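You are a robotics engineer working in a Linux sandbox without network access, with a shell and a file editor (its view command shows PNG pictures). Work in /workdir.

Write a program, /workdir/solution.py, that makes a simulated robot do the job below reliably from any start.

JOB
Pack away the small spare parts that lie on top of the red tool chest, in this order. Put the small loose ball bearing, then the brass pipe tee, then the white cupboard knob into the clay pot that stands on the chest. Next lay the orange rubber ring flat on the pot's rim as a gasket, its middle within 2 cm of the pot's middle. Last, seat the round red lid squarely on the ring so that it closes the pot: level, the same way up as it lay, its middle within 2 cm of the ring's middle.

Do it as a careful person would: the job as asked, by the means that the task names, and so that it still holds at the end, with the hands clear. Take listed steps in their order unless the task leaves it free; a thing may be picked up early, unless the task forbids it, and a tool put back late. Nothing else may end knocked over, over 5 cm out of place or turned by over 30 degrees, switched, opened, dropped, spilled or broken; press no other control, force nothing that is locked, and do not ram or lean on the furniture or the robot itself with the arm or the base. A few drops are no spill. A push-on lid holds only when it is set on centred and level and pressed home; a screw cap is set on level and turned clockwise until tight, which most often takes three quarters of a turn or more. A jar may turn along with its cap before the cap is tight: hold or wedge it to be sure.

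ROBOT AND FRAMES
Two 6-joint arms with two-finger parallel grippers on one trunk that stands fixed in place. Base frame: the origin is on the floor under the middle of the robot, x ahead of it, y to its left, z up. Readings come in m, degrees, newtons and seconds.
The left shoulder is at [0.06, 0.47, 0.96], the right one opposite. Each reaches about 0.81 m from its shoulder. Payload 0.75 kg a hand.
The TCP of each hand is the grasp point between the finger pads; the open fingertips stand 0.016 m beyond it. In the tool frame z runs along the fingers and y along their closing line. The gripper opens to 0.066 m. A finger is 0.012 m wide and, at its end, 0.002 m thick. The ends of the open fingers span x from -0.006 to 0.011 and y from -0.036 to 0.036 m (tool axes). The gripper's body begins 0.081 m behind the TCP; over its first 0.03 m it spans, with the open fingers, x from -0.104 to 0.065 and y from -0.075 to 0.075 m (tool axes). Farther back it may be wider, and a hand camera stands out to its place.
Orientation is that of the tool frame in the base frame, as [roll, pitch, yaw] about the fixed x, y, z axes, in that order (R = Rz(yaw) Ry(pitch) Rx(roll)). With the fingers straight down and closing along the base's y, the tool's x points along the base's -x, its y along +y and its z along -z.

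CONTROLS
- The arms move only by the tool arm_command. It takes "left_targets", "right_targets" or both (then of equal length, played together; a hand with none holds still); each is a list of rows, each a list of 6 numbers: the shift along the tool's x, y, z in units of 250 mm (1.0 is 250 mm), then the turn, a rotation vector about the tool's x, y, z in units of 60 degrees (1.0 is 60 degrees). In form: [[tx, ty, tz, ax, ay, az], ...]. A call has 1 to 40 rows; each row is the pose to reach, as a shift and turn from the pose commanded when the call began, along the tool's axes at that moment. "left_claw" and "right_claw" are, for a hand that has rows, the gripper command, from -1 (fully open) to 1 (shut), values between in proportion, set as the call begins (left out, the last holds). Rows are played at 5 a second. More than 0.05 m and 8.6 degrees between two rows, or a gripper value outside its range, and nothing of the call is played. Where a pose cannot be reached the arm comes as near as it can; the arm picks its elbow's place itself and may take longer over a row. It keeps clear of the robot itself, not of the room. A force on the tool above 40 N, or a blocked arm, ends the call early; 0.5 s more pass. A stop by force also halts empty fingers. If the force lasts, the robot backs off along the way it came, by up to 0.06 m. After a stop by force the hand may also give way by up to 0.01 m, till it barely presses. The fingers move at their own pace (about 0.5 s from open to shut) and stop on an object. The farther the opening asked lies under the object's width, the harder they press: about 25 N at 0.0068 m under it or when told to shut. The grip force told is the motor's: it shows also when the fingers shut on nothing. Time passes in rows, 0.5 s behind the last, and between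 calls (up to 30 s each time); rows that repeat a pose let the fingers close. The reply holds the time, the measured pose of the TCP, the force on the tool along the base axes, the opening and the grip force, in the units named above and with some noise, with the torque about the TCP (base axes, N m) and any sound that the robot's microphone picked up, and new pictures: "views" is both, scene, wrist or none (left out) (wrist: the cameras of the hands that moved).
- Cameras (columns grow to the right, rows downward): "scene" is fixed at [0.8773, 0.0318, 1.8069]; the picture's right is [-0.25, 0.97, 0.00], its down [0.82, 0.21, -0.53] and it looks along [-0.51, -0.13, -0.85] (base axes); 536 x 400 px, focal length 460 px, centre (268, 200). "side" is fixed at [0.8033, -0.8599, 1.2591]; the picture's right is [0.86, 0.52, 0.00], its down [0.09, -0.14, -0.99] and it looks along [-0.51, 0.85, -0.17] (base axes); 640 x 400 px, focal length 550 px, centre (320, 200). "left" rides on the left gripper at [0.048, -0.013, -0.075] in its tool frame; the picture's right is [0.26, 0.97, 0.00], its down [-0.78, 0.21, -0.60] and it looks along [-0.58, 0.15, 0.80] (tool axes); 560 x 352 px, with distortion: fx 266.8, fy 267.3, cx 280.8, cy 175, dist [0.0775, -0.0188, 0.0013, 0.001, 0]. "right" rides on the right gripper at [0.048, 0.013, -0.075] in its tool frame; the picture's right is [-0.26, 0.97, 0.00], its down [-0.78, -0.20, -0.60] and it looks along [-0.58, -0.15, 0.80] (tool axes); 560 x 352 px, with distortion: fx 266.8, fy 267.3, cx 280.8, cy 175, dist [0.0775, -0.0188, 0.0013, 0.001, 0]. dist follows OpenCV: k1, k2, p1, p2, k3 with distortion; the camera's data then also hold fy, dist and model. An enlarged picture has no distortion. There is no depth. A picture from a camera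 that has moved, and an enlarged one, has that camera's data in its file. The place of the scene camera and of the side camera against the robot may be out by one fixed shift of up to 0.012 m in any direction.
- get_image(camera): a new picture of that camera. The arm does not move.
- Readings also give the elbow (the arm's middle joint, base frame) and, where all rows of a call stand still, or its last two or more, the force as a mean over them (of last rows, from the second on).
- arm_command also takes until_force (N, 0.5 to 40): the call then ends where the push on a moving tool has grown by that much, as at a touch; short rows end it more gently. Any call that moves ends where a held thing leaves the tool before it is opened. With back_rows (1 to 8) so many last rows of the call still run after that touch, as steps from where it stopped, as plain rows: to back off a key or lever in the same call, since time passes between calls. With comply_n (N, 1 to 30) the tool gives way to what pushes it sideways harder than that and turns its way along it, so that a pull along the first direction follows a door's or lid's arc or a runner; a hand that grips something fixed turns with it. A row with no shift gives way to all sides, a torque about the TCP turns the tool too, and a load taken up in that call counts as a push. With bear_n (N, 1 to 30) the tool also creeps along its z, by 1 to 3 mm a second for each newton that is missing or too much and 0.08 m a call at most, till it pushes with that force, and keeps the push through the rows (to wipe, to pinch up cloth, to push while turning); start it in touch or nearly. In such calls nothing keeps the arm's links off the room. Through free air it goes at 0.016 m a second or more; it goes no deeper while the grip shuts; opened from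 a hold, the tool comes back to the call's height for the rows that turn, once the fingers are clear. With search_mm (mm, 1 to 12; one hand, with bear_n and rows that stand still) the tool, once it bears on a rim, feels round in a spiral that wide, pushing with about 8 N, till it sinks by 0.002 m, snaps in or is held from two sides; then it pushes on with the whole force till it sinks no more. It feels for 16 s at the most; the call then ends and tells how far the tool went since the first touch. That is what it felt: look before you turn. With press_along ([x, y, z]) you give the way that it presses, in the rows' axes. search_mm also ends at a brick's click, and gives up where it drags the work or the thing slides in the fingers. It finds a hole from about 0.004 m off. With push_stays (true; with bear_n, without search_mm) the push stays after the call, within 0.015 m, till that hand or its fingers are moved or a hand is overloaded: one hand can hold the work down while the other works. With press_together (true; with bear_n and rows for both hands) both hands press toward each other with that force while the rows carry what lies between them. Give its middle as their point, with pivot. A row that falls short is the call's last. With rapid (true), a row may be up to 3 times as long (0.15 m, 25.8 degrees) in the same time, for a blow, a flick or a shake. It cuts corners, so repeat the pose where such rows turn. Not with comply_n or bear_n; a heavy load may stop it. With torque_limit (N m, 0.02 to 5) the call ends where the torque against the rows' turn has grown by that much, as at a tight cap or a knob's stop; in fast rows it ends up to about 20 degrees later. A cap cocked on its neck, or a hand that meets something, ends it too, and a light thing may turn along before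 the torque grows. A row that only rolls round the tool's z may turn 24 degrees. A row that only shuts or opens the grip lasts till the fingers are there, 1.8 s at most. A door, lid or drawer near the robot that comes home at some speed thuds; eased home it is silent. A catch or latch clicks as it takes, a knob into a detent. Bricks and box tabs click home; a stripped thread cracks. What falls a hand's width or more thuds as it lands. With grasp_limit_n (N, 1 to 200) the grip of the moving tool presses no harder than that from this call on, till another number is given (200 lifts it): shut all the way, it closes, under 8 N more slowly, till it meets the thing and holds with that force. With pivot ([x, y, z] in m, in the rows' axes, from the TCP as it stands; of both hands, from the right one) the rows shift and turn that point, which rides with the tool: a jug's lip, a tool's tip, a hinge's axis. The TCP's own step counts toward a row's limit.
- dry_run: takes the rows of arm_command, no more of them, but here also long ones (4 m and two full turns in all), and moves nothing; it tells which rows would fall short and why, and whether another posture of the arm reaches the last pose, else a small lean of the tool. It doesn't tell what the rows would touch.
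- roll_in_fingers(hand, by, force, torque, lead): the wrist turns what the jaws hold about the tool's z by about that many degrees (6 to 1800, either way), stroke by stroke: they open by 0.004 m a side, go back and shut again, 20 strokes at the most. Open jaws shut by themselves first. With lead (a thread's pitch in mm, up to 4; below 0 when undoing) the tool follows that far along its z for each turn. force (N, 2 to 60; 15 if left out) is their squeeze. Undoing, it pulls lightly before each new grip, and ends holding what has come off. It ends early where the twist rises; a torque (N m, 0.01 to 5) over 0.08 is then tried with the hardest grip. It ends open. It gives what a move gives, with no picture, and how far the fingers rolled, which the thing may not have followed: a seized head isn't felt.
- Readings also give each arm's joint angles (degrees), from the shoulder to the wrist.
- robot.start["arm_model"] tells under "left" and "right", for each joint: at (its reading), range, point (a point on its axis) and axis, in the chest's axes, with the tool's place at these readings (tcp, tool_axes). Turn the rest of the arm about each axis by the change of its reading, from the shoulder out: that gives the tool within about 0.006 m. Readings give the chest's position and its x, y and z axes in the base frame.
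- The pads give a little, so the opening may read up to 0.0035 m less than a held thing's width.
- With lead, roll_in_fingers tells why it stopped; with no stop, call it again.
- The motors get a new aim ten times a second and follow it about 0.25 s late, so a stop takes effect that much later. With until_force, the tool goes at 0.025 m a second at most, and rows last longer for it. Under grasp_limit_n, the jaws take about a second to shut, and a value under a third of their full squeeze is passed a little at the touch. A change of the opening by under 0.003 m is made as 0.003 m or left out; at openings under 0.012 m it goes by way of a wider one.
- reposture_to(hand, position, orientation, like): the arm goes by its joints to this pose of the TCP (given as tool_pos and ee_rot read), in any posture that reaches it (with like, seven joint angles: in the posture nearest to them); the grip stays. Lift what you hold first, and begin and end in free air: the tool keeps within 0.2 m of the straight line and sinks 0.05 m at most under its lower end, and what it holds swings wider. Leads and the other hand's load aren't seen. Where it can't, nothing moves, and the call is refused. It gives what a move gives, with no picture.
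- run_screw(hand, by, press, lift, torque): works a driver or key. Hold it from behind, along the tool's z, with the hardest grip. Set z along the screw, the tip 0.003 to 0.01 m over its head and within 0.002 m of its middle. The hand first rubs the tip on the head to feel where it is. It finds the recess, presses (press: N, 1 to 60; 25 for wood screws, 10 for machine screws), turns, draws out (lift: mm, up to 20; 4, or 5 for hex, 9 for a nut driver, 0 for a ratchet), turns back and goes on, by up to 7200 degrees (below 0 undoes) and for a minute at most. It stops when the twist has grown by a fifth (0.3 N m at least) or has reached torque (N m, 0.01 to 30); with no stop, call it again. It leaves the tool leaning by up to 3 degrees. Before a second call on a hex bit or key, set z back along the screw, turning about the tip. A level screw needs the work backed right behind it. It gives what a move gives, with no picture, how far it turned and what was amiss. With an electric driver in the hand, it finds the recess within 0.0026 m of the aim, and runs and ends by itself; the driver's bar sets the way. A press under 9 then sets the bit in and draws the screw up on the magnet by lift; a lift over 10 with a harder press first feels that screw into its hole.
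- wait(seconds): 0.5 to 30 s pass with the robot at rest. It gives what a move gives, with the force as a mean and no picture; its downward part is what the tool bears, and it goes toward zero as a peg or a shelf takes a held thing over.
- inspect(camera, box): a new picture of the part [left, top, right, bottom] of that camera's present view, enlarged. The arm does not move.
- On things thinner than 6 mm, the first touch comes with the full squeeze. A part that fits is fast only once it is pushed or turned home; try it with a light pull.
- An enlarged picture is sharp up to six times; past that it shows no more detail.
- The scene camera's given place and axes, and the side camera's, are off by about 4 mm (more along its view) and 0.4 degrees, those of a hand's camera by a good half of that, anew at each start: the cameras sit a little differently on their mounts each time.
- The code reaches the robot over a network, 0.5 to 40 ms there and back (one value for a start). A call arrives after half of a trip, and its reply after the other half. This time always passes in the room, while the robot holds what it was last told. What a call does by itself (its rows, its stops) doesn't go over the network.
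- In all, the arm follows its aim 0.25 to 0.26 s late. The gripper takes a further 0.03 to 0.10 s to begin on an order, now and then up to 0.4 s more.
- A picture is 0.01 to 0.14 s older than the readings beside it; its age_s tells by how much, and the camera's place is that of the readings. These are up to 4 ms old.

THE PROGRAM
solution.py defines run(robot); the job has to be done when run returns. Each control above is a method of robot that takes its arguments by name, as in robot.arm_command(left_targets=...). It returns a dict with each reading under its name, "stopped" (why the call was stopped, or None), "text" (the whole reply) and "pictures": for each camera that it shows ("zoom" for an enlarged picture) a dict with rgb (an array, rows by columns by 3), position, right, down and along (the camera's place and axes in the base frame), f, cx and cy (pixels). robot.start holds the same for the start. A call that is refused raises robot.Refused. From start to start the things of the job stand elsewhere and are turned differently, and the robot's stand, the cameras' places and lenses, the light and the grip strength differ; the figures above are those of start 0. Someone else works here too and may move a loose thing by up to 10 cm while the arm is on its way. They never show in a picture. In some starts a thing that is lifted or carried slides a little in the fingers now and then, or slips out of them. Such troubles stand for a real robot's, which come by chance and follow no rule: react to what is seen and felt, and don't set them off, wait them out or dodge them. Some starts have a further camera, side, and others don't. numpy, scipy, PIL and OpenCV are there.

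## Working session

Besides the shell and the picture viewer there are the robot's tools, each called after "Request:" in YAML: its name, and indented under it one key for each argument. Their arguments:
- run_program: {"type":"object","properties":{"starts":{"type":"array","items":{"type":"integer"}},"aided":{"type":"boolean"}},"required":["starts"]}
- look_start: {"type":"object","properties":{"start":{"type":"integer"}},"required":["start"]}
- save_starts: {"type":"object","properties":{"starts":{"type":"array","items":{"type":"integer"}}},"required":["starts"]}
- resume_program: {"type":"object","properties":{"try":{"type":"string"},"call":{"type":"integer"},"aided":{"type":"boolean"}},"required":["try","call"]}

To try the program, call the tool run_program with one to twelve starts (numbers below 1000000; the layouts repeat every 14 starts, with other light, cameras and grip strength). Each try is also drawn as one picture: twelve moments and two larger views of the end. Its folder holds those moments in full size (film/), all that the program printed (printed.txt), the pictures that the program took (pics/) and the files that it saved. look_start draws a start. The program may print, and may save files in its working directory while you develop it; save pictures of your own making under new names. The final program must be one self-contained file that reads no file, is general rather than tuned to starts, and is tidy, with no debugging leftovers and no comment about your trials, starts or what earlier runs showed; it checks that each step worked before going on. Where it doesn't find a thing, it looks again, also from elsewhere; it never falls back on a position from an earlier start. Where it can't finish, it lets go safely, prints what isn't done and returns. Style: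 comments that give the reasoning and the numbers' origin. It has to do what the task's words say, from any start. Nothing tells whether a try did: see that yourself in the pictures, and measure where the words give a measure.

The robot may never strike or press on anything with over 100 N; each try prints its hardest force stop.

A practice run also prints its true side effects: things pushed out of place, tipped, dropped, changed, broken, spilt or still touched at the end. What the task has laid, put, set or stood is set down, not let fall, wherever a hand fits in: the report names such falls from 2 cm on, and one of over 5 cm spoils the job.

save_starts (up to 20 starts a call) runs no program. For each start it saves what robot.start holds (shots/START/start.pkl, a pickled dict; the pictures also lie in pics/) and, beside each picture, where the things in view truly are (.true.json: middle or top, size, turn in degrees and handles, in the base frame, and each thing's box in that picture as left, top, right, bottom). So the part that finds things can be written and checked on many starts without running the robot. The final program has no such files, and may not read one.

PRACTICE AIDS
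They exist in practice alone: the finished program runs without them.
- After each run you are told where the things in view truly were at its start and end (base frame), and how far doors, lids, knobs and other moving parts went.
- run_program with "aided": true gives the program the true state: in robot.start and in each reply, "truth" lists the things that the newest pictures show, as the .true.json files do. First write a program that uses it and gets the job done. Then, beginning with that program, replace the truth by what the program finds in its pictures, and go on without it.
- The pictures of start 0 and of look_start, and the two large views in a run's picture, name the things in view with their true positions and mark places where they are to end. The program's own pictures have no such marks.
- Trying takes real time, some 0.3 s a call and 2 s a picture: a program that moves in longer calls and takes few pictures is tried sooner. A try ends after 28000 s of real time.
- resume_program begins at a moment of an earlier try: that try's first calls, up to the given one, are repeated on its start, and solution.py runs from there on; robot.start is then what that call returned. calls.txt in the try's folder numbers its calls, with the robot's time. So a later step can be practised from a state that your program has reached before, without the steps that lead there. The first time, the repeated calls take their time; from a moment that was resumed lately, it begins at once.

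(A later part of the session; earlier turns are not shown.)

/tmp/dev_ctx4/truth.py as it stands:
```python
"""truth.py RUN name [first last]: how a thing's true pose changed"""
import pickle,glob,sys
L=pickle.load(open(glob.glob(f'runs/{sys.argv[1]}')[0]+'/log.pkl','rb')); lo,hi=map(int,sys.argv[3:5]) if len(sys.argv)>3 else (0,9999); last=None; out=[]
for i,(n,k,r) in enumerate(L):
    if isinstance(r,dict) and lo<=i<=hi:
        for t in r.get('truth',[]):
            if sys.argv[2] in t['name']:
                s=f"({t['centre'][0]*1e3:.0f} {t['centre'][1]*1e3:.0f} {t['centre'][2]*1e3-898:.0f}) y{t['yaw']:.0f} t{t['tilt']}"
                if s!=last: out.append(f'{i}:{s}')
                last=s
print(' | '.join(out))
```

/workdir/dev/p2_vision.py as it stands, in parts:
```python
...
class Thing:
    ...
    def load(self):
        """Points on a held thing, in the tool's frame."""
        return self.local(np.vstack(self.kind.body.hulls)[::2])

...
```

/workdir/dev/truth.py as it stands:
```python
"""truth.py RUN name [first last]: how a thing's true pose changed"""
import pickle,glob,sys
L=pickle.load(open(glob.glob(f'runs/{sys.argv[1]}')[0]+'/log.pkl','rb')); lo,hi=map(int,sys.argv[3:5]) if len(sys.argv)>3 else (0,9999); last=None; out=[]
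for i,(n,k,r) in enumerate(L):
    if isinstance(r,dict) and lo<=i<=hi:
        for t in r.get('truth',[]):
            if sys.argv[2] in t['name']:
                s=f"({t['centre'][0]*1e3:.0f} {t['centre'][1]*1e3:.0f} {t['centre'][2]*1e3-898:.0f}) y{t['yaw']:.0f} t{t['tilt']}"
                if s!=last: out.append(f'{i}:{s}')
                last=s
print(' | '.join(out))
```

```bash
cd /workdir && cat dev/p9_log.py dev/replay.py; cat dev/p4_plan.py; cat dev/p3_arm.py
```

```text
# ---- development only
import pickle as _pk, time as _time, traceback as _tb
_LOG = []
_NAMES = {'clay pot':POT,'bearing block':BLOCK,'rubber jar ring':RING,'spare jar lid':LID,'cupboard knob':KNOB,'pipe tee':TEE,'ball bearing':BEARING}
class _Rec:
    def __init__(s, rb):
        s.rb = rb; s.start = rb.start; s.Refused = rb.Refused; s.keep('start', {}, rb.start)
    def keep(s, name, k, r):
        c = dict(r); c['pictures'] = {n: dict(p, rgb=cv2.imencode('.png', p['rgb'])[1]) for n, p in r.get('pictures', {}).items()}
        _LOG.append((name, k, c))
    def __getattr__(s, name):
        def call(**k):
            try: r = getattr(s.rb, name)(**k)
            except s.Refused as e:
                _LOG.append((name, k, str(e))); raise
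            s.keep(name, k, r); return r
        return call
_run = run
def run(robot):
    t0 = _time.time()
    try: _run(_Rec(robot))
    except Exception: print(_tb.format_exc()[-700:])
    finally:
        _pk.dump(_LOG, open('log.pkl', 'wb')); print('calls', len(_LOG), 'real', round(_time.time() - t0), 'cpu', round(_time.process_time()))
"""replay.py RUN [first last] [-q] [-cur]: replays a try offline; overlays of the calls first..last go to /tmp/a.png"""
import os; os.environ["OMP_NUM_THREADS"]=os.environ["OPENBLAS_NUM_THREADS"]="1"
import sys,pickle,glob,traceback
sys.path.insert(0,'dev')
from mont import mont
args=[a for a in sys.argv[1:] if not a.startswith('-')]; flags=[a for a in sys.argv[1:] if a.startswith('-')]
D=glob.glob(f'runs/{args[0]}')[0]; lo,hi=(int(args[1]),int(args[2])) if len(args)>2 else (0,9999)
src=open('solution.py' if '-cur' in flags else D+'/solution.py').read().split('# ---- development only')[0]
exec(compile(src,'sol','exec'))
NAMES={'clay pot':POT,'bearing block':BLOCK,'rubber jar ring':RING,'spare jar lid':LID,'cupboard knob':KNOB,'pipe tee':TEE,'ball bearing':BEARING}
SHORT={POT:'pot',BLOCK:'blk',RING:'ring',LID:'lid',KNOB:'knob',TEE:'tee',BEARING:'brg'}
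L=pickle.load(open(D+'/log.pkl','rb'))
def dec(r):
    r=dict(r); r['pictures']={n:dict(p,rgb=cv2.imdecode(p['rgb'],1)) for n,p in r['pictures'].items()}; return r
class End(BaseException): pass
class RB:
    class Refused(Exception): pass
    def __init__(s): s.start=dec(L[0][2]); s.i=0; s.r=s.start
    def __getattr__(s,name):
        def call(**k):
            s.i+=1
            if s.i>=len(L) or s.i>hi: raise End
            n,k0,r=L[s.i]
            if n!=name: print('DIVERGED',s.i,n,name); raise End
            if isinstance(r,str): raise s.Refused(r)
            s.r=dec(r); return s.r
        return call
rb=RB(); ims=[]; labs=[]
def say(*a):
    if lo<=rb.i<=hi and '-q' not in flags: print(*a)
def overlay(w,v):
    im=v.picture['rgb'][...,::-1].copy(); x=w.belief.mean; lens=w.lens(v); hid=w.robot_mask(v,lens,x)
    if '-raw' in flags: return im
    cv2.drawContours(im,cv2.findContours(hid,0,1)[0],-1,(255,0,0),1)
    for m in w.matches(v,x,w.placed()+w.edges,hid,3):
        for u,d,f,s in zip(m.pixels,m.offsets,m.found,m.sigma): cv2.circle(im,tuple(np.int32(u*16)),10,(0,255,0) if f and abs(d)<.8*s else (255,0,255),-1,cv2.LINE_AA,4)
    return im
f1=lambda v:'('+' '.join(f'{x:.1f}' for x in v)+')'
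def rel(w):
    T={NAMES[t['name']]:t for t in rb.r.get('truth',[]) if t['name'] in NAMES}; out=[]
    for k,t in w.things.items():
        if t.rest is not None and (t.holder or t.pose.p[2]>TOP+.03):
            out.append(f"{SHORT[k]}@{f1((t.pose.p-w.things[POT].pose.p)*1e3) if w.things[POT].rest is not None else ''}t{np.degrees(np.arccos(min(1,t.pose.R[2,2]))):.0f}")
            if k in T and POT in T: out[-1]+=' true'+f1((np.array(T[k]['centre'])-[*T[POT]['centre'][:2],TOP])*1e3)+f"t{T[k]['tilt']}"
    return ' '.join(out)
_track=World.track
CASES=[]
def track(w,v,*a,**k):
    if '-dump' in flags:
        import copy
        arms=[(x,x.robot) for x in w.arms]
        for x,_ in arms: x.robot=None
        v._reliefs={}; v._colours={}; rgb=v.rgb; v.rgb=None
        CASES.append((D,rb.i,copy.deepcopy((w,v),{id(k):k for k in SHORT}),rb.r.get('truth'))); v.rgb=rgb
        for x,r in arms: x.robot=r
    res=_track(w,v,*a,**k); seen,missing=res
    if lo<=rb.i<=hi:
        x=w.belief.mean; ms=w.matches(v,x,w.placed(),w.robot_mask(v,w.lens(v),x),3)
        say(f'  {rb.i} view',v.source.name,' '.join(f"{SHORT.get(m.thing.kind,'?')}{'+' if m.thing in seen else '-' if m.thing in missing else '?'}{m.quality:.2f}" for m in ms),rel(w))
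        if labs and labs[-1]==rb.i: ims.pop(); labs.pop()
        ims.append(overlay(w,v)); labs.append(rb.i)
    return res
World.track=track
_send=Arm.send
def send(a,aims,gap=None,look=False,*aa,**k):
    v=_send(a,aims,gap,look,*aa,**k); t=a.tool; tip=t(TIP)
    near=min(a.world.placed(),key=lambda h:norm(h.pose.p[:2]-tip[:2])+9*(h.holder is not None),default=None)
    say(rb.i,a.name,len(aims),'rows tip',f1((tip-[0,0,TOP])*1e3),f"tilt {np.degrees(np.arccos(-t.R[2,2])):.0f} gap {a.gap*1e3:.1f}",'F',rb.r[a.name+'_wrist_force'],f"{SHORT.get(near.kind)}{f1((tip-near.pose.p)[:2]*1e3)}" if near else '',(a.stopped or '')[:70])
    return v
Arm.send=send
_follow0=Arm.follow
def follow(a,path,*aa,**k):
    v=_follow0(a,path,*aa,**k); say('     miss',f1((a.tool(TIP)-a.tool_at(path[-1])(TIP))*1e3)); return v
if '_DROPS' not in globals(): Arm.follow=follow
exec("\n".join(l for l in open(D+"/solution.py") if l.startswith("ORDER=")))
try: run(rb)
except End: pass
except Exception: traceback.print_exc(limit=-3)
if ims:
    sc=1.0 if len(ims)<=9 else .7
    mont(ims[:20],3 if len(ims)<=9 else 4,'/tmp/a.png',sc,labs)


# ---------------------------------------------------------------- planning

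# An empty hand's tips travel this high, well over the closed pot's 85 mm.
CRUISE = TOP + 0.12


def tips_at(point, axes):
    return Pose(point - axes @ TIP, axes)


def strain(arm, tool, spare=0.003):
    """A cost for a pose: twisted wrists and a stretched elbow follow their commands worst."""
    if not arm.reaches(tool, spare):
        return np.inf
    q = inverse(arm.name, tool) / DEG
    return abs(q[3]) / 40 + abs(q[5]) / 90 + 2 * ramp(q[2], 38, 20)


def lifted(arm, tool, height, spare=0.0):
    """The pose that much higher, and nearer the shoulder where the reach asks it."""
    pose = tool.shifted(height * UP)
    inward = -turn_z(heading_from(arm.name, pose.p))[:, 0]
    for _ in range(50):
        if arm.reaches(pose, spare):
            break
        pose = pose.shifted(0.002 * inward)
    return pose


def drawn_back(arm, tool, distance):
    """The pose that far back along the fingers; the farther, the less stretched the arm."""
    return lifted(arm, tool.shifted(-distance * tool.R[:, 2]), 0, min(0.2 * distance, 0.015))


def hover(arm, tool):
    """The pose at cruising height from which the fingers point at their goal."""
    return drawn_back(arm, tool, max(CRUISE - tool(TIP)[2], 0) / max(-tool.R[2, 2], 0.5))


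def posts_of(things):
    """Rows of x, y, radius and top."""
    rows = [[*thing.pose(MM * np.array([x, y, 0.0]))[:2], MM * radius, thing.pose.p[2] + MM * top]
            for thing in things for x, y, radius, top in thing.kind.posts]
    return np.array(rows + [[0, 0, 0, 0]])


def clearance(points, posts):
    beside = norm(points[:, None, :2] - posts[:, :2], 2) - posts[:, 2]
    return np.maximum(beside, points[:, None, 2] - posts[:, 3]).min()


def lift_needed(points, posts):
    """How much higher points have to be to pass safely: 30 mm over the mat, which clears any
    small part that someone puts there, and 20 mm over and beside the posts, with ramps."""
    beside = norm(points[:, None, :2] - posts[:, :2], 2) - posts[:, 2]
    floor = np.max(posts[:, 3] + 0.02 - 1.5 * np.maximum(beside - 0.02, 0), 1)
    return np.max(np.maximum(floor, TOP + 0.03) - points[:, 2])


def tool_on(kind, span, angle, tilt):
    """The tool's pose, in the thing's frame, that takes a span, heading at an angle to it."""
    axes = hand_axes(np.arctan2(span.across[1], span.across[0]) + angle, tilt)
    # A leaning fingertip (10 mm wide) leads with its corner, and holds a low wall by that alone.
    corner = axes[:, 0] * 5 * MM * np.clip(tilt / (25 * DEG), -1, 1)
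    if kind not in (RING, LID):
        corner[:2] = 0
    return tips_at(span.middle - kind.sink * MM * UP - corner, axes)


@dataclass
class Grip:
    arm: Arm
    local: Pose     # the tool in the thing's frame
    width: float
    rough: bool     # closing may turn the thing, so that any side of it comes to the fingers

    @property
    def opening(self):
        """8 mm to spare on either side."""
        return self.width + 0.016


def crowding(arm, tool, gap, posts):
    """A cost for how near the posts and the mat come to the hand on its way down to a pose."""
    high = hover(arm, tool)
    if not (arm.reaches(high) and arm.reaches(tool.shifted(0.012 * UP))):
        return np.inf
    skin = hand_skin(gap)
    way = np.vstack([tool.toward(high, part)(skin) for part in np.linspace(0, 1, 6)])
    room = min(clearance(way, posts), tool(BODY_SKIN)[:, 2].min() - TOP - 0.004)
    return 6 * ramp(room, 0.014, 0.002) if room > 0.002 else np.inf


def plan_grip(arms, kind, pose, posts, onward=lambda grip, tilt: 0, skew=0.0):
    """The cheapest grip that is within reach and clear of the posts, or None.
    onward(grip, tilt) is the cost of what is to follow it; skew turns it off the spans."""
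    options = []
    angles = {side * np.pi / 2 + way * skew for side in (-1, 1) for way in (-1, 1)}
    # Where there are few spans to choose from, the hand may also have to lean backward.
    tilts = np.arange(-24 if len(kind.spans) < 4 else 0, 49, 4) * DEG
    for arm, span, angle, tilt in product(arms, kind.spans, angles, tilts):
        grip = Grip(arm, tool_on(kind, span, angle, tilt), span.width, skew > 0)
        cost = abs(tilt) / (10 * DEG) + strain(arm, pose * grip.local)
        if cost < np.inf:
            options.append((cost, grip, tilt))
    best = (np.inf, None)
    for cost, grip, tilt in sorted(options, key=lambda option: option[0]):
        if cost >= best[0]:
            break
        cost += onward(grip, tilt)
        if cost >= best[0]:
            continue
        goal = pose * grip.local
        # The camera should see the thing on the way in, from 50 mm off.
        sight = clearance(np.linspace(pose.p + 0.01 * UP, goal(EYE - 0.05 * UP), 12), posts)
        cost += crowding(grip.arm, goal, grip.opening, posts) + 3 * (sight < 0.004)
        if cost < best[0]:
            best = (cost, grip)
    return best[1]


def plan_sweep(arms, way, across, gap, posts):
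    """The arm and the tool's poses that best take the fingertips' lowest corner along some points,
    the closing line within 30 degrees of across. None if no arm can."""
    best = (np.inf, None)
    for arm, side, skew, tilt in product(arms, (-90, 90), (0, -15, 15, -30, 30), range(-24, 45, 4)):
        axes = hand_axes(np.arctan2(across[1], across[0]) + (side + skew) * DEG, tilt * DEG)
        tools = [tips_at(point + 5 * MM * abs(axes[2, 0]) * UP, axes) for point in way]
        cost = (abs(tilt) + abs(skew)) / 10 + max(strain(arm, tool) for tool in tools)
        if cost < best[0]:
            cost += max(crowding(arm, tool, gap, posts) for tool in tools)
        if cost < best[0]:
            best = (cost, (arm, tools))
    return best[1]


def plan_level(arm, held, centre, spare, extra=lambda tool: 0):
    """The cost and the easiest tool pose, or None, that lays a held thing level at centre."""
    tools = [Pose(centre, turn_z(yaw)) * held.inverse() for yaw in ROUND]
    costs = [strain(arm, tool.shifted(0.012 * UP), spare) + extra(tool)
             if arm.reaches(tool) else np.inf for tool in tools]
    return min(costs), tools[int(np.argmin(costs))] if min(costs) < np.inf else None


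def plan_view(arm, point):
    """The pose from which the hand's camera looks most steeply down at a point, or None."""
    # Here in the tool's frame the point shows clear of the fingers, which stay at cruising height.
    spot = np.array([-0.03, 0, 0.14])
    best = (np.inf, None)
    for tilt, roll in product(np.arange(-20, 37, 4) * DEG, np.arange(-135, 136, 45) * DEG):
        axes = hand_axes(heading_from(arm.name, point), tilt) @ turn_z(roll)
        tool = Pose(point - axes @ spot, axes)
        cost = norm((tool(EYE) - point)[:2]) + 0.01 * strain(arm, tool)
        if cost < best[0] and tool(TIP)[2] > CRUISE - 0.005:
            best = (cost, tool)
    return best[1]


def lean_to_reach(arm, point):
    """The least tilt with which the fingertips reach a point, heading straight out."""
    for tilt in np.arange(0, 46, 3) * DEG:
        if arm.reaches(tips_at(point, hand_axes(heading_from(arm.name, point), tilt)), 0.008):
            return tilt
    return np.inf


def plan_drop(arm, load, gap, pot, lowest, posts):
    """The tool's pose that takes a load (points in the tool's frame) deepest into the pot, but no
    lower than lowest, with room to open to gap. None if there is none. As the pot widens upward,
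    the way down to that pose is free as well."""
    rim = pot + POT_HEIGHT * UP
    points = np.vstack([hand_skin(gap), load])
    best = (np.inf, None)
    for heading in heading_from(arm.name, pot) + np.array([0, -15, 15]) * DEG:
        for tilt in np.arange(0, 41, 4) * DEG:
            axes = hand_axes(heading, tilt)
            turned = (points - TIP) @ axes.T
            depths = np.arange(-30, 50)[:, None] * MM * axes[:, 2]
            for shift in np.arange(-16, 9, 2) * MM:
                tips = shift * turn_z(heading)[:, 0] + depths
                at = turned + tips[:, None]
                radius, z = norm(at[..., :2], 2), at[..., 2]
                wall = np.interp(z, [POT_FLOOR - POT_HEIGHT, 0], [POT_FLOOR_RADIUS, POT_MOUTH])
                # 2.5 mm is twice what the hand misses its aim by.
                hits = (z < 2.5 * MM) & (radius > wall - 2.5 * MM) & (radius < 0.046)
                bottom = rim[2] + z[:, -len(load):].min(1)
                stop = np.argmax(hits.any(1) | (bottom < lowest)) - 1
                cost = bottom[stop] + 0.1 * MM * tilt / DEG
                if stop < 0 or tips[stop, 2] > -0.005 or cost >= best[0]:
                    continue
                tool = tips_at(rim + tips[stop], axes)
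                cost += MM * strain(arm, tool)
                if (cost < best[0] and arm.reaches(tool.shifted(-0.04 * axes[:, 2]))
                        and clearance(tool(BODY_SKIN), posts) > 0.005):
                    best = (cost, tool)
    return best[1]


# ---------------------------------------------------------------- moving an arm

class Arm:
    """Moves an arm to true poses, allowing for its joints' offsets and friction."""

    # Friction lets each joint trail its command by this much, whichever way it last went
    # (measured in free air). Commands lead by as much.
    PLAY = np.array([0.17, 1.05, 0.36, 0.17, 0.35, 0.15]) * DEG
    # Fixed offsets of the joints: the hand is off by degrees, the fingertips by millimetres.
    OFFSETS = np.array([1.2, 0.8, 0.8, 3.0, 2.0, 3.0]) * DEG
    # What these don't explain (backlash, bending) changes over some degrees of travel.
    WANDER = np.array([0.10, 0.08, 0.10, 0.30, 0.25, 0.25]) * DEG

    def __init__(self, name, robot, world):
        self.name, self.robot, self.world, self.belief = name, robot, world, world.belief
        self.offsets = self.belief.add(self.OFFSETS)
        self.wander = self.belief.add(self.WANDER)
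        self.sag = self.belief.add([1.0 * DEG])
        self.mount = self.belief.add([2.5 * MM] * 3 + [0.25 * DEG] * 3)
        self.read(robot.start)
        self.aim = self.joints.copy()   # the joints last commanded
        self.lead = np.zeros(6)         # the part of the aim that is there for friction
        self.bias = np.zeros(6)         # the part that is there for sag
        self.stopped = None

    def read(self, reply):
        axes = Rotation.from_euler("xyz", reply[self.name + "_ee_rot"], degrees=True).as_matrix()
        self.joints = inverse(self.name, Pose(np.array(reply[self.name + "_tool_pos"]), axes))
        self.gap = max(reply[self.name + "_finger_gap"], 0.0)

    def lever(self, q):
        """How far the wrist stands out beyond its usual 0.5 m; the shoulder sags by that."""
        return UPPER_ARM * np.cos(q[1]) + FOREARM * np.cos(q[1] + q[2]) - 0.5

    def error(self, q, x):
        error = x[self.offsets] + x[self.wander]
        error[1] += x[self.sag][0] * self.lever(q)
        return error

    def true_tool(self, q, x):
        """The tool's true pose at these readings, and how each error moves it."""
        tool, axes, points = forward(self.name, q + self.error(q, x))
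        twists = np.zeros((len(x), 6))
        twists[self.offsets] = twists[self.wander] = np.hstack([np.cross(points, axes), axes])
        twists[self.sag] = twists[self.offsets][1] * self.lever(q)
        return tool, twists

    def camera(self, view, x):
        tool, twists = self.true_tool(view.joints[self], x)
        mount = forward(self.name, view.joints[self])[0].inverse() * view.given
        pose = tool * mount.nudged(x[self.mount])
        twists[self.mount] = free_twists(tool.R, pose.p)
        return pose, twists

    @property
    def tool(self):
        return self.tool_at(self.joints)

    def tool_at(self, q):
        return forward(self.name, q + self.error(q, self.belief.mean))[0]

    def joints_for(self, tool):
        q = inverse(self.name, tool)
        return q - self.error(q, self.belief.mean)

    def reaches(self, tool, spare=0.0):
        if norm(tool.p - HAND_LENGTH * tool.R[:, 2] - SHOULDERS[self.name]) > REACH - spare:
            return False
        q = inverse(self.name, tool)
        return bool(np.all(q > JOINT_LOW) and np.all(q < JOINT_HIGH))

    def send(self, aims, gap=None, look=False):
        """Play joint aims as rows. Gives the hand's view at the end if look is set."""
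        start = forward(self.name, self.aim)[0].inverse()
        steps = [start * forward(self.name, q)[0] for q in aims]
        call = {self.name + "_targets": [
            [*map(float, step.p / 0.25), *map(float, turn_vector(step.R) / (60 * DEG))]
            for step in steps]}
        if gap is not None:
            call[self.name + "_claw"] = float(np.clip(1 - 2 * gap / FULL_GAP, -1, 1))
        if look:
            call["views"] = "wrist"
        reply = self.robot.arm_command(**call)
        before = self.joints
        for arm in self.world.arms:
            arm.read(reply)
        self.belief.fade(self.wander, np.exp(-norm(self.joints - before) / (25 * DEG)),
                         np.diag(self.WANDER ** 2))
        self.aim = aims[-1]
        self.stopped = reply["stopped"] or ("out of reach" in reply["text"] and "out of reach")
        if self.stopped:
            # After a stop the commanded pose is the measured one.
            self.aim = self.joints
        return View(reply["pictures"][self.name], self, self.world.arms) if look else None

    def follow(self, path, gap=None, look=False, touching=False, stalls=0):
        """Go through joint readings, one a row. If touching, falling short is to be expected."""
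        aims, last = [self.aim], self.joints
        for q in path:
            # A joint that is to turn by 0.1 degrees or more gets its whole lead.
            self.lead = np.clip(self.lead + (q - last) * self.PLAY / (0.05 * DEG),
                                -self.PLAY, self.PLAY)
            aim, last = q + self.bias + self.lead, q
            step = forward(self.name, aims[-1])[0].inverse() * forward(self.name, aim)[0]
            # A row may span 50 mm and 8.6 degrees.
            rows = int(max(norm(step.p) / 0.042, norm(turn_vector(step.R)) / (7.2 * DEG))) + 1
            aims += list(np.linspace(aims[-1], aim, rows * (1 + stalls) + 1)[1:])
        # Pictures lag by up to 0.14 s, so the hand has to be at rest by then.
        aims = aims[1:] + aims[-1:] * 2
        view = None
        while aims:
            rows, aims = aims[:40], aims[40:]
            view = self.send(rows, gap, look and not aims)
            if not self.stopped:
                continue
            if "left the tool" in self.stopped:
                raise Slip("it has slipped out of the fingers")
            # On a long arm the joints' friction alone can read as 40 N. So the move goes on more
            # slowly, unless the hand stalls three times in one place.
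            done = int(np.argmin(norm(np.array(path) - self.joints, 1)))
            if "force" not in self.stopped or (stalls == 2 and not done):
                raise Trouble(f"the {self.name} arm was {self.stopped}")
            return self.follow(path[done:], gap, look, touching, 1 if done else stalls + 1)
        if not touching:
            self.bias += 0.8 * np.clip(path[-1] - self.joints, -1.5 * DEG, 1.5 * DEG)
        return view

    def line(self, goal, speed, **how):
        """Go straight to a true pose at that speed (m/s), slowing toward the end."""
        start = self.tool
        span = max(norm(goal.p - start.p), 0.2 * norm(turn_vector(goal.R @ start.R.T)))
        rows = int(1.25 * span / (0.2 * speed)) + 1
        parts = np.sin(np.linspace(0, 1, rows + 1)[1:] * 1.25) / np.sin(1.25)
        poses = [start.toward(goal, part) for part in parts]
        if inverse(self.name, goal)[2] < 8 * DEG:
            raise Trouble(f"a pose is out of the {self.name} arm's reach")
        return self.follow([self.joints_for(pose) for pose in poses], **how)

    def arrive(self, goal, speed, tolerance=0.002, **how):
        """Go straight to a pose, and make up for it where friction has held the hand back."""
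        for _ in range(3):
            view = self.line(goal, speed, **how)
            if norm(self.tool(TIP) - goal(TIP)) < tolerance:
                break
        return view

    def sink_to(self, goal, speed):
        """Go down to a pose, aiming lower while friction holds the hand above it."""
        for depth in (0, 0.003, 0.006):
            self.line(goal.shifted(-depth * UP), speed, touching=True)
            if (self.tool.p - goal.p)[2] < 0.002:
                break

    def bear_down(self, goal, speed):
        """Aim ever lower than a pose until the hand falls 4 mm short, so that it is sure to rest
        on what is under it. The arm gives 0.5 N for each mm."""
        for depth in (0.005, 0.008, 0.011):
            aim = goal.shifted(-depth * UP)
            self.line(aim, speed, touching=True)
            if (self.tool.p - aim.p)[2] > 0.004:
                break

    def set_gap(self, gap, look=False):
        """Move the fingers alone; the arm keeps its aim, and so its push."""
        return self.send([self.aim] * 4, gap, look)
```

```bash
cd /workdir && python3 dev/truth.py 026_start320 "jar ring"; timeout 550 python3 dev/replay.py 026_start320 38 58
```

```text
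0:(636 211 1) y-73 t0 | 12:(642 213 2) y-78 t0 | 13:(643 213 14) y-78 t0 | 14:(643 213 33) y-78 t0 | 15:(432 181 95) y-93 t1 | 16:(427 176 39) y-60 t70 | 23:(447 216 29) y16 t136 | 24:(457 227 8) y24 t171 | 25:(457 227 8) y25 t171 | 33:(455 228 8) y22 t171 | 34:(453 228 20) y21 t171 | 35:(452 229 78) y22 t171 | 36:(407 191 93) y-2 t178 | 37:(411 186 40) y-4 t107 | 68:(412 184 39) y-29 t107 | 69:(412 183 39) y-28 t108 | 76:(429 200 39) y-44 t76 | 77:(445 222 7) y-67 t8 | 86:(445 221 7) y-66 t8 | 87:(444 222 17) y-66 t8 | 88:(443 223 95) y-66 t8 | 89:(374 186 93) y-79 t1 | 90:(377 170 40) y99 t90
rubber ring: test drop 59
walk at call 0: tilt 72 r 52
rubber ring: test drop 58
38 left 4 rows tip (421.2 218.3 102.8) tilt 9 gap 20.4 F [-10.6, 6.2, -8.3] lid(-69.2 27.1) 
39 left 3 rows tip (421.0 218.6 118.6) tilt 10 gap 20.4 F [-18.1, 11.6, -8.6] lid(-69.4 27.4) 
  40 view scene lid+1.00 pot+0.80 blk+0.87 
  40 view scene lid+1.00 pot+0.80 ring?0.29 blk+0.87 
  40 view scene lid+1.00 ?+1.00 pot+1.00 blk+0.87 
  40 view scene lid+1.00 ?+1.00 pot+1.00 blk+0.87 
  40 view scene lid+1.00 ?+1.00 pot+1.00 blk+0.87 
  40 view scene lid+1.00 ?+1.00 pot+1.00 blk+0.87 
  40 view scene lid+1.00 ?+1.00 pot+1.00 blk+0.87 
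  40 view scene lid+1.00 ?+1.00 pot+1.00 blk+0.87 
walk at call 0: tilt 71 r 53
41 left 18 rows tip (394.4 197.3 122.0) tilt 1 gap 66.0 F [16.3, -12.0, 6.2] None(-5.7 11.8) 
  41 view left pot+0.87 ?+0.55 lid+0.97 
42 left 7 rows tip (393.3 196.2 94.1) tilt 0 gap 18.2 F [1.4, -2.7, 6.5] None(-23.8 3.5) 
  42 view left pot+0.96 ?+0.60 lid+1.00 
43 left 7 rows tip (412.2 207.7 73.3) tilt 0 gap 18.2 F [2.7, -2.4, 6.7] pot(29.1 72.2) 
44 left 4 rows tip (416.7 199.4 75.9) tilt 1 gap 18.2 F [-13.7, 11.4, -6.7] pot(33.6 63.9) 
45 left 17 rows tip (389.0 251.9 9.3) tilt 0 gap 18.2 F [14.7, -9.6, 0.2] pot(5.9 116.5) 
46 left 4 rows tip (388.6 254.0 21.9) tilt 1 gap 18.2 F [-1.0, 0.7, -9.6] lid(-100.5 62.9) 
47 left 8 rows tip (388.4 255.4 120.4) tilt 0 gap 18.2 F [-2.2, 0.0, -8.6] lid(-100.7 64.3) 
  48 view scene lid+1.00 pot+0.90 blk+0.84 
  48 view scene lid+1.00 ring?0.18 pot+0.85 blk+0.84 
  48 view scene lid+1.00 ?+1.00 pot+1.00 blk+0.84 
  48 view scene lid+1.00 ?+1.00 pot+0.97 blk+0.81 
  48 view scene lid+1.00 ?+0.97 pot+1.00 blk+0.84 
  48 view scene lid+1.00 ?+0.98 pot+0.97 blk+0.81 
  48 view scene lid+1.00 ?+0.98 pot+0.97 blk+0.84 
  48 view scene lid+1.00 ?+1.00 pot+1.00 blk+0.84 
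walk at call 0: tilt 71 r 53
49 left 6 rows tip (391.8 195.3 117.2) tilt 0 gap 65.5 F [-13.3, 11.6, -8.4] None(-7.0 10.5) 
  49 view left pot+0.84 ?+0.52 lid+1.00 
50 left 6 rows tip (394.4 195.8 95.3) tilt 1 gap 18.2 F [16.0, -13.0, 4.0] None(-23.1 1.4) 
  50 view left pot+0.87 ?+0.66 lid+0.94 
51 left 9 rows tip (418.1 217.9 74.2) tilt 0 gap 18.2 F [1.0, -2.0, 6.2] lid(-70.7 27.4) 
52 left 5 rows tip (423.0 207.8 75.9) tilt 0 gap 18.2 F [-15.0, 10.6, -7.8] lid(-65.7 17.3) 
53 left 17 rows tip (395.5 262.0 8.7) tilt 0 gap 18.2 F [11.9, -6.9, -1.1] lid(-93.3 71.5) 
54 left 4 rows tip (394.1 263.0 21.5) tilt 0 gap 18.2 F [1.0, -0.3, -7.8] lid(-94.7 72.5) 
55 left 8 rows tip (394.1 264.3 119.7) tilt 0 gap 18.2 F [0.5, 1.0, -9.1] lid(-94.6 73.8) 
  56 view scene lid+1.00 pot+0.88 blk+0.87 
  56 view scene lid+1.00 ring?0.26 pot+0.89 blk+0.87 
  56 view scene lid+1.00 pot+0.88 ring?0.24 blk+0.87 
  56 view scene lid+1.00 ?+1.00 pot+0.97 blk+0.87 
  56 view scene lid+1.00 ?+1.00 pot+0.97 blk+0.87 
  56 view scene lid+1.00 ?+0.97 pot+0.97 blk+0.87 
  56 view scene lid+1.00 ?+0.98 pot+0.97 blk+0.87 
  56 view scene lid+1.00 ?+0.98 pot+0.97 blk+0.87 
  56 view scene lid+1.00 ?+1.00 pot+0.97 blk+0.87 
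walk at call 0: tilt 71 r 53
57 left 6 rows tip (391.2 195.5 118.3) tilt 0 gap 66.0 F [-14.4, 12.1, -8.1] None(-7.2 11.1) 
  57 view left pot+0.88 ?+0.53 lid+1.00 
58 left 6 rows tip (393.5 195.8 95.1) tilt 0 gap 17.8 F [2.1, -3.1, 7.4] None(-23.5 2.7) 
  58 view left pot+0.82 ?+0.57 lid+1.00 
```

```bash
cd /workdir && sed -n 1,420p dev/p2_vision.py
```

```text
# ---------------------------------------------------------------- pictures

class Lens:
    """A camera at a pose (x right, y down, z along) with a picture's intrinsics."""

    def __init__(self, pose, picture):
        self.pose = pose
        self.focal = np.array([picture["f"], picture.get("fy", picture["f"])])
        self.centre = np.array([picture["cx"], picture["cy"]])
        self.dist = picture.get("dist")
        self.size = np.array(picture["rgb"].shape[1::-1])

    def depth(self, points):
        return (points - self.pose.p) @ self.pose.R[:, 2]

    def detail(self, points):
        """Pixels per millimetre."""
        return MM * self.focal[0] / np.maximum(self.depth(points), 0.004)

    def project(self, points):
        local = (points - self.pose.p) @ self.pose.R
        xy = local[..., :2] / np.maximum(local[..., 2:], 0.004)
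        if self.dist is not None:
            k1, k2, p1, p2, k3 = self.dist
            # The polynomial holds only within the picture; beyond it, it is kept constant.
            x, y = np.clip(xy[..., 0], -1.3, 1.3), np.clip(xy[..., 1], -0.9, 0.9)
            r2 = x * x + y * y
            xy = (xy * (1 + r2 * (k1 + r2 * (k2 + r2 * k3)))[..., None]
                  + np.stack([2 * p1 * x * y + p2 * (r2 + 2 * x * x),
                              p1 * (r2 + 2 * y * y) + 2 * p2 * x * y], -1))
        return self.centre + self.focal * xy

    def on_level(self, pixel, near):
        """The point at near's height that shows at pixel (Newton steps from near)."""
        point = np.array(near, float)
        for _ in range(4):
            uv = self.project(point + MM * np.array([[0, 0, 0], [1, 0, 0], [0, 1, 0]]))
            point[:2] += MM * np.linalg.lstsq((uv[1:] - uv[0]).T, pixel - uv[0], rcond=None)[0]
        return point

    def shows(self, pixels, margin=3):
        return np.all((pixels > margin) & (pixels < self.size - 1 - margin), axis=-1)


def hull_of(pixels):
    return cv2.convexHull(pixels.astype(np.float32), returnPoints=False)[:, 0]


def outward_normals(polygon):
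    edges = np.roll(polygon, -1, 0) - polygon
    normals = edges[:, ::-1] * [1, -1] / (norm(edges, 1)[:, None] + 1e-9)
    return normals * np.sign(np.sum(normals * (polygon - polygon.mean(0))) + 1e-9)


def within(polygon, pixels, margin):
    normals = outward_normals(polygon)
    return np.all(pixels @ normals.T - np.sum(normals * polygon, 1) < margin, axis=1)


def hole_outline(figure, pose, lens):
    """A hole's visible edge: its points, the normals into it, and which lie on its upper circle."""
    upper, lower = pose(figure.hole[0]), pose(figure.hole[1])
    pixels = lens.project(upper)
    normals = -outward_normals(pixels)
    normals = normals + np.roll(normals, 1, 0)
    normals /= norm(normals, 1)[:, None] + 1e-9
    on_upper = np.sum((pixels - lens.project(lower)) * normals, 1) > 0
    return np.where(on_upper[:, None], upper, lower), normals, on_upper


def outline(figure, pose, lens, backdrop=()):
    """Points on a figure's outline, some 4 px apart, and the outward normals in the picture.
    Before the backdrop (hulls of its own colour) the outer edge is left out."""
    polygons, pieces = [], []
    for hull in figure.hulls:
        points = pose(hull)
        pixels = lens.project(points)
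        order = hull_of(pixels)
        points, polygon = points[order], pixels[order]
        lengths = norm(np.roll(polygon, -1, 0) - polygon, 1) + 1e-9
        ends = np.concatenate([[0], np.cumsum(lengths)])
        count = int(np.clip(ends[-1] / 4, 16, 80))
        along = (np.arange(count) + 0.5) * ends[-1] / count
        i = np.searchsorted(ends, along) - 1
        t = ((along - ends[i]) / lengths[i])[:, None]
        polygons.append(polygon)
        pieces.append((points[i] * (1 - t) + np.roll(points, -1, 0)[i] * t,
                       outward_normals(polygon)[i]))
    found = []
    for k, (points, normals) in enumerate(pieces):
        free = np.ones(len(points), bool)
        for polygon in polygons[:k] + polygons[k + 1:]:
            free &= ~within(polygon, lens.project(points), 1.5)
        for pixels in map(lens.project, backdrop):
            free &= ~within(pixels[hull_of(pixels)], lens.project(points), -2.0)
        found.append((points[free], normals[free]))
    if figure.hole:
        points, normals, on_upper = hole_outline(figure, pose, lens)
        sharp = on_upper | figure.through
        found.append((points[sharp], normals[sharp]))
    return np.vstack([f[0] for f in found]), np.vstack([f[1] for f in found])


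def fill(mask, pixels, value=1):
    corners = np.clip(pixels[hull_of(pixels)], -4000, 4000)
    cv2.fillConvexPoly(mask, np.round(corners * 8).astype(np.int32), value, shift=3)


def silhouette(figure, pose, lens):
    mask = np.zeros(lens.size[::-1], np.uint8)
    for hull in figure.hulls:
        fill(mask, lens.project(pose(hull)))
    if figure.hole and figure.through:
        fill(mask, lens.project(hole_outline(figure, pose, lens)[0]), 0)
    return mask


def grown(mask, pixels):
    return cv2.dilate(mask, cv2.getStructuringElement(cv2.MORPH_ELLIPSE, (2 * pixels + 1,) * 2))


def ramp(value, low, high):
    return np.clip((value - low) / (high - low), 0, 1)


def find_steps(view, kind, hidden, pixels, normals, span):
    """Along each normal, the offset of the steepest step within span px, and whether there is
    one. The fall of the kind's colour counts most. Any other change stands in where glare
    levels that, but not for a mark, which has other edges right beside it."""
    offsets = np.arange(-span - 1.5, span + 1.6, 0.5)
    line = np.float32(pixels[:, None] + offsets[None, :, None] * normals[:, None])
    heights = cv2.remap(view.relief(kind.colour), line, None, cv2.INTER_LINEAR)
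    fall = heights[:, :-4] - heights[:, 4:]
    if not kind.marks:
        colours = cv2.remap(view.smooth, line, None, cv2.INTER_LINEAR)
        fall = np.maximum(fall, 0.45 * norm(colours[:, :-4] - colours[:, 4:], 2))
    covered = cv2.remap(hidden, line, None, cv2.INTER_NEAREST, borderValue=1)
    fall[(covered[:, :-4] | covered[:, 4:]) > 0] = -1e3
    offsets = offsets[2:-2]
    best = np.argmax(fall * (1 - 0.3 * (offsets / span) ** 2), 1).clip(1, len(offsets) - 2)
    before, peak, after = (fall[np.arange(len(best)), best + k] for k in (-1, 0, 1))
    # 20 levels over 2 px stand well above the grain and the mat's mottle.
    found = (peak > 20) & (np.minimum(before, after) > 0) & (peak > np.maximum(before, after) - 2)
    fine = np.clip((before - after) / np.minimum(before - 2 * peak + after, -1e-3), -1, 1)
    return offsets[best] + 0.25 * fine, found


class View:
    """One picture, with the arms' readings at that moment."""

    # Hue from and to in degrees, with room for overexposure, which turns red and orange
    # toward yellow; then the least saturation.
    HUES = {"red": (-28, 12, 0.20), "orange": (11, 42, 0.20),
            "gold": (30, 64, 0.27), "green": (75, 180, 0.11)}

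    def __init__(self, picture, source, arms):
        self.picture, self.source = picture, source
        self.given = Pose(np.array(picture["position"]),
                          np.column_stack([picture[k] for k in ("right", "down", "along")]))
        self.joints = {arm: arm.joints for arm in arms}
        self.gaps = {arm: arm.gap for arm in arms}
        self.rgb = picture["rgb"].astype(np.float32)
        self.smooth = cv2.GaussianBlur(self.rgb, (0, 0), 0.7)
        self.grey = np.full(3, 90.0, np.float32)
        self._reliefs, self._colours = {}, {}

    def relief(self, colour):
        """An image that is higher on things of that colour than on what lies around them."""
        if colour not in self._reliefs:
            r, g, b = cv2.split(self.rgb)
            if colour == "red":
                # Orange counts against it. It is capped both ways, so that neither a gleam on
                # the lid's wall nor the ring's pale rim makes an edge.
                orange = np.maximum(g - b - 0.1 * (r - g) - 8, 0)
                image = np.maximum(2 * np.minimum(r - g, 110) - 4 * orange, -20)
            elif colour == "gold":
                # Brass is either deep yellow or gleams white; the cap hides its stripes.
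                image = 2.5 * np.minimum(np.maximum(250 * (g - b) / (g + 20), r - 130), 100)
            elif colour == "green":
                image = 4 * g - 3 * r - b
            elif colour == "dark":
                image = -0.7 * (r + g + b)
            else:
                image = 2 * r - b
            self._reliefs[colour] = cv2.GaussianBlur(image, (0, 0), 0.7)
        return self._reliefs[colour]

    def balance(self, mat):
        """Take the mat, which is grey, as the measure of colour cast and brightness."""
        pixels = self.rgb[mat > 0][::7]
        pixels = pixels[np.ptp(pixels, axis=1) < 0.3 * pixels.max(1)] if len(pixels) else pixels
        if len(pixels) > 200:
            self.grey = np.median(pixels, 0)
            self._colours.clear()

    def colour(self, name):
        """How well each pixel shows that colour, from 0 to 1."""
        if name not in self._colours:
            rgb = cv2.GaussianBlur(self.rgb, (0, 0), 0.5)
            # Clipped channels have lost their cast, so the correction fades out toward white.
            gain = (self.grey.mean() / self.grey) ** (0.7 * ramp(rgb.min(2), 250, 170))[..., None]
            hue, sat, value = cv2.split(cv2.cvtColor(np.float32(rgb * gain), cv2.COLOR_RGB2HSV))
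            if name == "white":
                level = min(1.5 * self.grey.mean(), 205)
                match = ramp(sat, 0.26, 0.16) * ramp(value, level - 15, level + 15)
            else:
                low, high, least = self.HUES[name]
                hue = (hue + 90) % 360 - 90
                match = (ramp(hue, low - 2, low + 2) * ramp(hue, high + 3, high - 3)
                         * ramp(sat, least - 0.06, least + 0.06) * ramp(sat * value, 6, 14))
            if name == "orange":
                # Glare bleaches a level orange face to white, so white may be orange.
                match = np.maximum(match, 0.6 * ramp(rgb[..., 0], 230, 245)
                                   * ramp(rgb[..., 1], 195, 215))
            if name == "gold":
                # Gleams count where they lie beside the yellow.
                match = grown(match, 4) * ramp(self.relief(name), 160, 220)
            self._colours[name] = np.float32(match)
        return self._colours[name]


# ---------------------------------------------------------------- what is known

class Belief:
    """One Gaussian over all small errors: of the things' poses, the cameras and the joints."""

    def __init__(self):
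        self.mean, self.cov = np.zeros(0), np.zeros((0, 0))

    def add(self, sigma):
        block = slice(len(self.mean), len(self.mean) + len(sigma))
        self.mean = np.pad(self.mean, (0, len(sigma)))
        self.cov = np.pad(self.cov, (0, len(sigma)))
        self.cov[block, block] = np.diag(np.square(sigma))
        return block

    def fade(self, block, keep, cov):
        """Keep that share of what is known of a block; the rest returns to the prior cov."""
        self.mean[block] *= keep
        self.cov[block, :] *= keep
        self.cov[:, block] *= keep
        self.cov[block, block] += (1 - keep ** 2) * cov


def spread(shift, spin):
    """Covariance of a pose from its standard deviations in mm and degrees."""
    return np.diag(np.concatenate([np.ones(3) * shift * MM, np.ones(3) * spin * DEG]) ** 2)


class FixedCamera:
    def __init__(self, name, belief):
        self.name = name
        # The task: a shift of up to 12 mm, 4 mm more, and 0.4 degrees.
        self.block = belief.add([8 * MM] * 3 + [0.4 * DEG] * 3)

    def camera(self, view, x):
        """The camera's true pose, and how each error moves it."""
        pose = view.given.nudged(x[self.block])
        twists = np.zeros((len(x), 6))
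        twists[self.block] = free_twists(np.eye(3), pose.p)
        return pose, twists


class Thing:
    """A thing with its pose in the base frame or, while it is held, in that hand's tool frame."""

    def __init__(self, kind, belief):
        self.kind, self.belief = kind, belief
        self.postures = [kind, *TOPPLED.get(kind, [])]
        self.block = belief.add(np.zeros(6))
        self.rest = None        # None while its place is not known
        self.last = None        # the spot on the mat where it was last known
        self.holder, self.width = None, 0.0
        self.slack = np.zeros((6, 6))   # how far it may have moved between two pictures

    def put(self, pose, cov, slack, holder=None):
        self.rest, self.slack, self.holder = pose, slack, holder
        self.belief.fade(self.block, 0, cov)

    def lay(self, point, yaw=0.0, doubt=10):
        """It lies at about that point; unless it is propped up, its height and tilt are known."""
        spin, wobble = 10 * (len(self.kind.yaws) > 1), self.kind.wobble
        self.last = np.append(point[:2], TOP)
        self.put(Pose(np.array(point), turn_z(yaw)),
                 spread((doubt, doubt, 0.3 + wobble / 2), (0.3 + wobble, 0.3 + wobble, spin)),
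                 spread((5, 5, wobble / 4), np.array([wobble, wobble, spin]) / 2))

    def forget(self):
        if self.rest is not None:
            self.last = np.append(self.pose.p[:2], TOP)
        self.rest = self.holder = None

    @property
    def local(self):
        if self.rest is None:
            raise Trouble(f"the {self.kind.name} is no longer where it was")
        return self.rest.nudged(self.belief.mean[self.block])

    @property
    def pose(self):
        return self.holder.tool * self.local if self.holder else self.local

    @property
    def load(self):
        """Points on a held thing, in the tool's frame."""
        return self.local(np.vstack(self.kind.body.hulls)[::2])

    @property
    def on_pot(self):
        return self.rest is not None and not self.holder and self.rest.p[2] > TOP + 0.05

    def place(self, view, x):
        """Its pose at the time of a view, and how each error moves it."""
        frame, twists = BASE, np.zeros((len(x), 6))
        if self.holder:
            frame, twists = self.holder.true_tool(view.joints[self.holder], x)
        pose = frame * self.rest.nudged(x[self.block])
        twists[self.block] = free_twists(frame.R, pose.p)
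        return pose, twists

    def outline(self, pose, lens, backdrop):
        if self.kind is RING and self.on_pot:
            # Only its narrower hole tells the ring from the pot's bare rim.
            return hole_outline(RING.body, pose, lens)[:2]
        return outline(self.kind.figure(pose, lens.pose.p), pose, lens, backdrop)


class MatEdge(Thing):
    """A side of the mat, along its own x with the border at +y: a landmark that never moves."""

    def __init__(self, belief, pose, length):
        super().__init__(Kind("mat", Figure([]), "border", []), belief)
        self.points = np.outer(np.linspace(-0.47, 0.47, 40) * length, [1, 0, 0])
        self.put(pose, spread((4, 4, 0.5), (0.1, 0.1, 0.5)), np.zeros((6, 6)))

    def outline(self, pose, lens, backdrop):
        points = pose(self.points)
        points = points[lens.depth(points) > 0.03]
        pixels = lens.project(points)
        along = lens.project(points + MM * pose.R[:, 0]) - pixels
        inward = lens.project(points - MM * pose.R[:, 1]) - pixels
        normals = along[:, ::-1] * [1, -1] / (norm(along, 1)[:, None] + 1e-9)
        return points, normals * np.sign(np.sum(normals * inward, 1))[:, None]


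@dataclass
class Match:
    """How one thing's outline fits a picture."""
    thing: Thing
    pixels: np.ndarray
    jacobian: np.ndarray    # px along the normal for each error in the belief
    offsets: np.ndarray     # px from the outline to the step found in the picture
    found: np.ndarray
    sigma: np.ndarray
    visible: float          # share of the outline

    @property
    def hits(self):
        return int(np.sum(self.found & (np.abs(self.offsets) < 0.8 * self.sigma)))

    @property
    def quality(self):
        return self.hits / max(len(self.offsets), 8)

    def confirms(self, coloured):
        """Whether the thing is there, given the share of its area that shows its colour."""
        if self.thing.kind is RING and self.thing.on_pot:
            # Half of the hole's outline would also fit the pot's bare mouth.
            return self.quality * self.visible > 0.62
        # Blur can wash out a thin mark's colour; then the outline has to fit all the better.
        return self.quality > 0.55 and (isinstance(self.thing, MatEdge) or (
            self.visible > 0.2 and coloured > (0.05 if self.quality > 0.9 else 0.3)))


class World:
    """Keeps the belief in step with the pictures."""

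    def __init__(self):
        self.belief = Belief()
        self.arms = []
        self.things = {kind: Thing(kind, self.belief)
                       for kind in (POT, RING, BLOCK, LID, BEARING, TEE, KNOB)}
        self.mat, self.edges = None, []
        # Blur and bloom make bright things look some tenths of a pixel larger.
        self.bloom = self.belief.add([0.0])

    def placed(self):
        return [thing for thing in self.things.values() if thing.rest is not None]

    def lens(self, view, x=None):
        return Lens(view.source.camera(view, self.belief.mean if x is None else x)[0], view.picture)

    def mat_mask(self, lens, margin):
        """The mat in a picture, grown by margin. It is drawn in tiles for the lens's distortion."""
        mask = np.zeros(lens.size[::-1], np.uint8)
        xs, ys = (np.linspace(-1, 1, 9) * (size / 2 + margin) for size in MAT_SIZE)
        for i in range(8):
            for j in range(8):
                tile = self.mat(grid(xs[i:i + 2], ys[j:j + 2], 0))
                if lens.depth(tile).min() > 0.01:
                    fill(mask, lens.project(tile))
        return mask

    def robot_mask(self, view, lens, x):
        """What the robot hides in a view."""
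        mask = np.zeros(lens.size[::-1], np.uint8)
        for arm in self.arms:
            tool = arm.true_tool(view.joints[arm], x)[0]
            hulls = [tool(hull) for hull in finger_hulls(view.gaps[arm])]
            if arm is not view.source:
                joints = forward(arm.name, view.joints[arm])[2]
                cube = 0.035 * np.vstack([grid((-1, 1), (-1, 1), z) for z in (-1, 1)])
                hulls += [tool(np.vstack([BODY_SKIN, BODY_SKIN - 0.06 * UP]))]
                hulls += [np.vstack([cube + a, cube + b]) for a, b in
                          ((joints[1], joints[2]), (joints[2], joints[3]),
                           (joints[3], tool(-0.12 * UP)))]
                hulls = [hull for hull in hulls if lens.depth(hull).min() > 0.05]
            for hull in hulls:
```

```bash
cd /workdir && ls -la runs/02[2356]*/log.pkl | awk '{print $5,$9}'; grep -c walk runs/02[2356]*/printed.txt; cat dev/ringrest.py; sed -n 420,445p dev/p2_vision.py; python3 - <<'E'
import pickle
L=pickle.load(open('runs/026_start320/log.pkl','rb'))
for t in L[41][2]['truth']:
    if 'ring' in t['name']: print(t)
E
```

```text
12285497 runs/022_start300/log.pkl
12789132 runs/022_start301/log.pkl
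9158275 runs/022_start302/log.pkl
9549045 runs/022_start303/log.pkl
10277335 runs/022_start304/log.pkl
9734723 runs/022_start305/log.pkl
10603242 runs/022_start306/log.pkl
14015067 runs/022_start307/log.pkl
14986396 runs/023_start308/log.pkl
13391306 runs/023_start309/log.pkl
17155905 runs/023_start310/log.pkl
14411394 runs/023_start311/log.pkl
13029210 runs/023_start312/log.pkl
15491926 runs/023_start313/log.pkl
25035345 runs/025_start314/log.pkl
23707768 runs/025_start315/log.pkl
8989515 runs/025_start316/log.pkl
18546994 runs/025_start317/log.pkl
13092939 runs/025_start318/log.pkl
30840558 runs/025_start321/log.pkl
13062200 runs/026_start319/log.pkl
27027516 runs/026_start320/log.pkl
runs/022_start300/printed.txt:0
runs/022_start301/printed.txt:0
runs/022_start302/printed.txt:0
runs/022_start303/printed.txt:0
runs/022_start304/printed.txt:0
runs/022_start305/printed.txt:0
runs/022_start306/printed.txt:0
runs/022_start307/printed.txt:1
runs/023_start308/printed.txt:1
runs/023_start309/printed.txt:0
runs/023_start310/printed.txt:2
runs/023_start311/printed.txt:1
runs/023_start312/printed.txt:1
runs/023_start313/printed.txt:1
runs/025_start314/printed.txt:3
runs/025_start315/printed.txt:4
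runs/025_start316/printed.txt:0
runs/025_start317/printed.txt:4
runs/025_start318/printed.txt:0
runs/025_start321/printed.txt:0
runs/026_start319/printed.txt:1
runs/026_start320/printed.txt:6
runs/026_start321/printed.txt:2
import pickle,glob,sys,numpy as np
for f in sorted(glob.glob(f'runs/{sys.argv[1]}/log.pkl')):
    try: L=pickle.load(open(f,'rb'))
    except Exception as e: continue
    last=None; out=[]; pot=None
    for i,(*_,r) in enumerate(L):
        if not isinstance(r,dict): continue
        T={t['name']:t for t in r.get('truth',[])}
        pot=T.get('clay pot',pot)
        t=T.get('rubber jar ring')
        if t and pot:
            c=np.array(t['centre']); key=(*np.round(c*500),round(t['tilt']/3))
            if key==last and 6<t['tilt']<174:
                d=(c-pot['centre'])[:2]; s=f"r{np.hypot(*d)*1e3:.0f} dir{np.degrees(np.arctan2(d[1],d[0])):.0f} z{c[2]*1e3-898:.0f} t{t['tilt']:.0f}"
                if not out or out[-1][1]!=s: out.append((i,s))
            last=key
    if out: print(f.split('/')[1], ' | '.join(f'{i}:{s}' for i,s in out[:5]), '=>', open(f[:-7]+'printed.txt').read().strip().split('\n')[-2][:40])
            for hull in hulls:
                fill(mask, lens.project(hull))
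        return grown(mask, 3)

    def layers(self, view, x, things, hidden):
        """The things in view from near to far, each with what hides it."""
        pose, camera_twists = view.source.camera(view, x)
        lens = Lens(pose, view.picture)
        placed = [(thing, *thing.place(view, x)) for thing in things]

        def distance(entry):
            thing, pose, _ = entry
            if thing.holder or not thing.kind.posts:
                return -np.inf if thing.holder else np.inf
            # What lies on the pot hides the pot, and the lid the ring, from wherever above.
            return norm((pose.p - lens.pose.p)[:2]) - 10 * max(pose.p[2] - TOP - 0.02, 0)

        for thing, pose, twists in sorted(placed, key=distance):
            hulls = thing.kind.body.hulls
            if hulls and not thing.holder:
                points = pose(np.vstack(hulls))
                if lens.depth(points).min() < 0.02 or not lens.shows(lens.project(points)).any():
                    continue
            yield thing, pose, twists - camera_twists, lens, hidden
            if hulls:
                hidden = hidden | grown(silhouette(thing.kind.body, pose, lens), 1)
{'name': 'ball bearing', 'centre': [0.311, 0.011, 0.903], 'size': [0.026, 0.026, 0.01], 'yaw': -130.0, 'tilt': 0, 'foot_top_z': [0.898, 0.908]}
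{'name': 'rubber jar ring', 'centre': [0.411, 0.186, 0.938], 'size': [0.08, 0.08, 0.003], 'yaw': -4.0, 'tilt': 107, 'foot_top_z': [0.891, 0.985]}
{'name': 'bearing block', 'centre': [0.469, -0.12, 0.935], 'size': [0.11, 0.04, 0.074], 'yaw': -98.0, 'tilt': 0, 'foot_top_z': [0.898, 0.972]}
```

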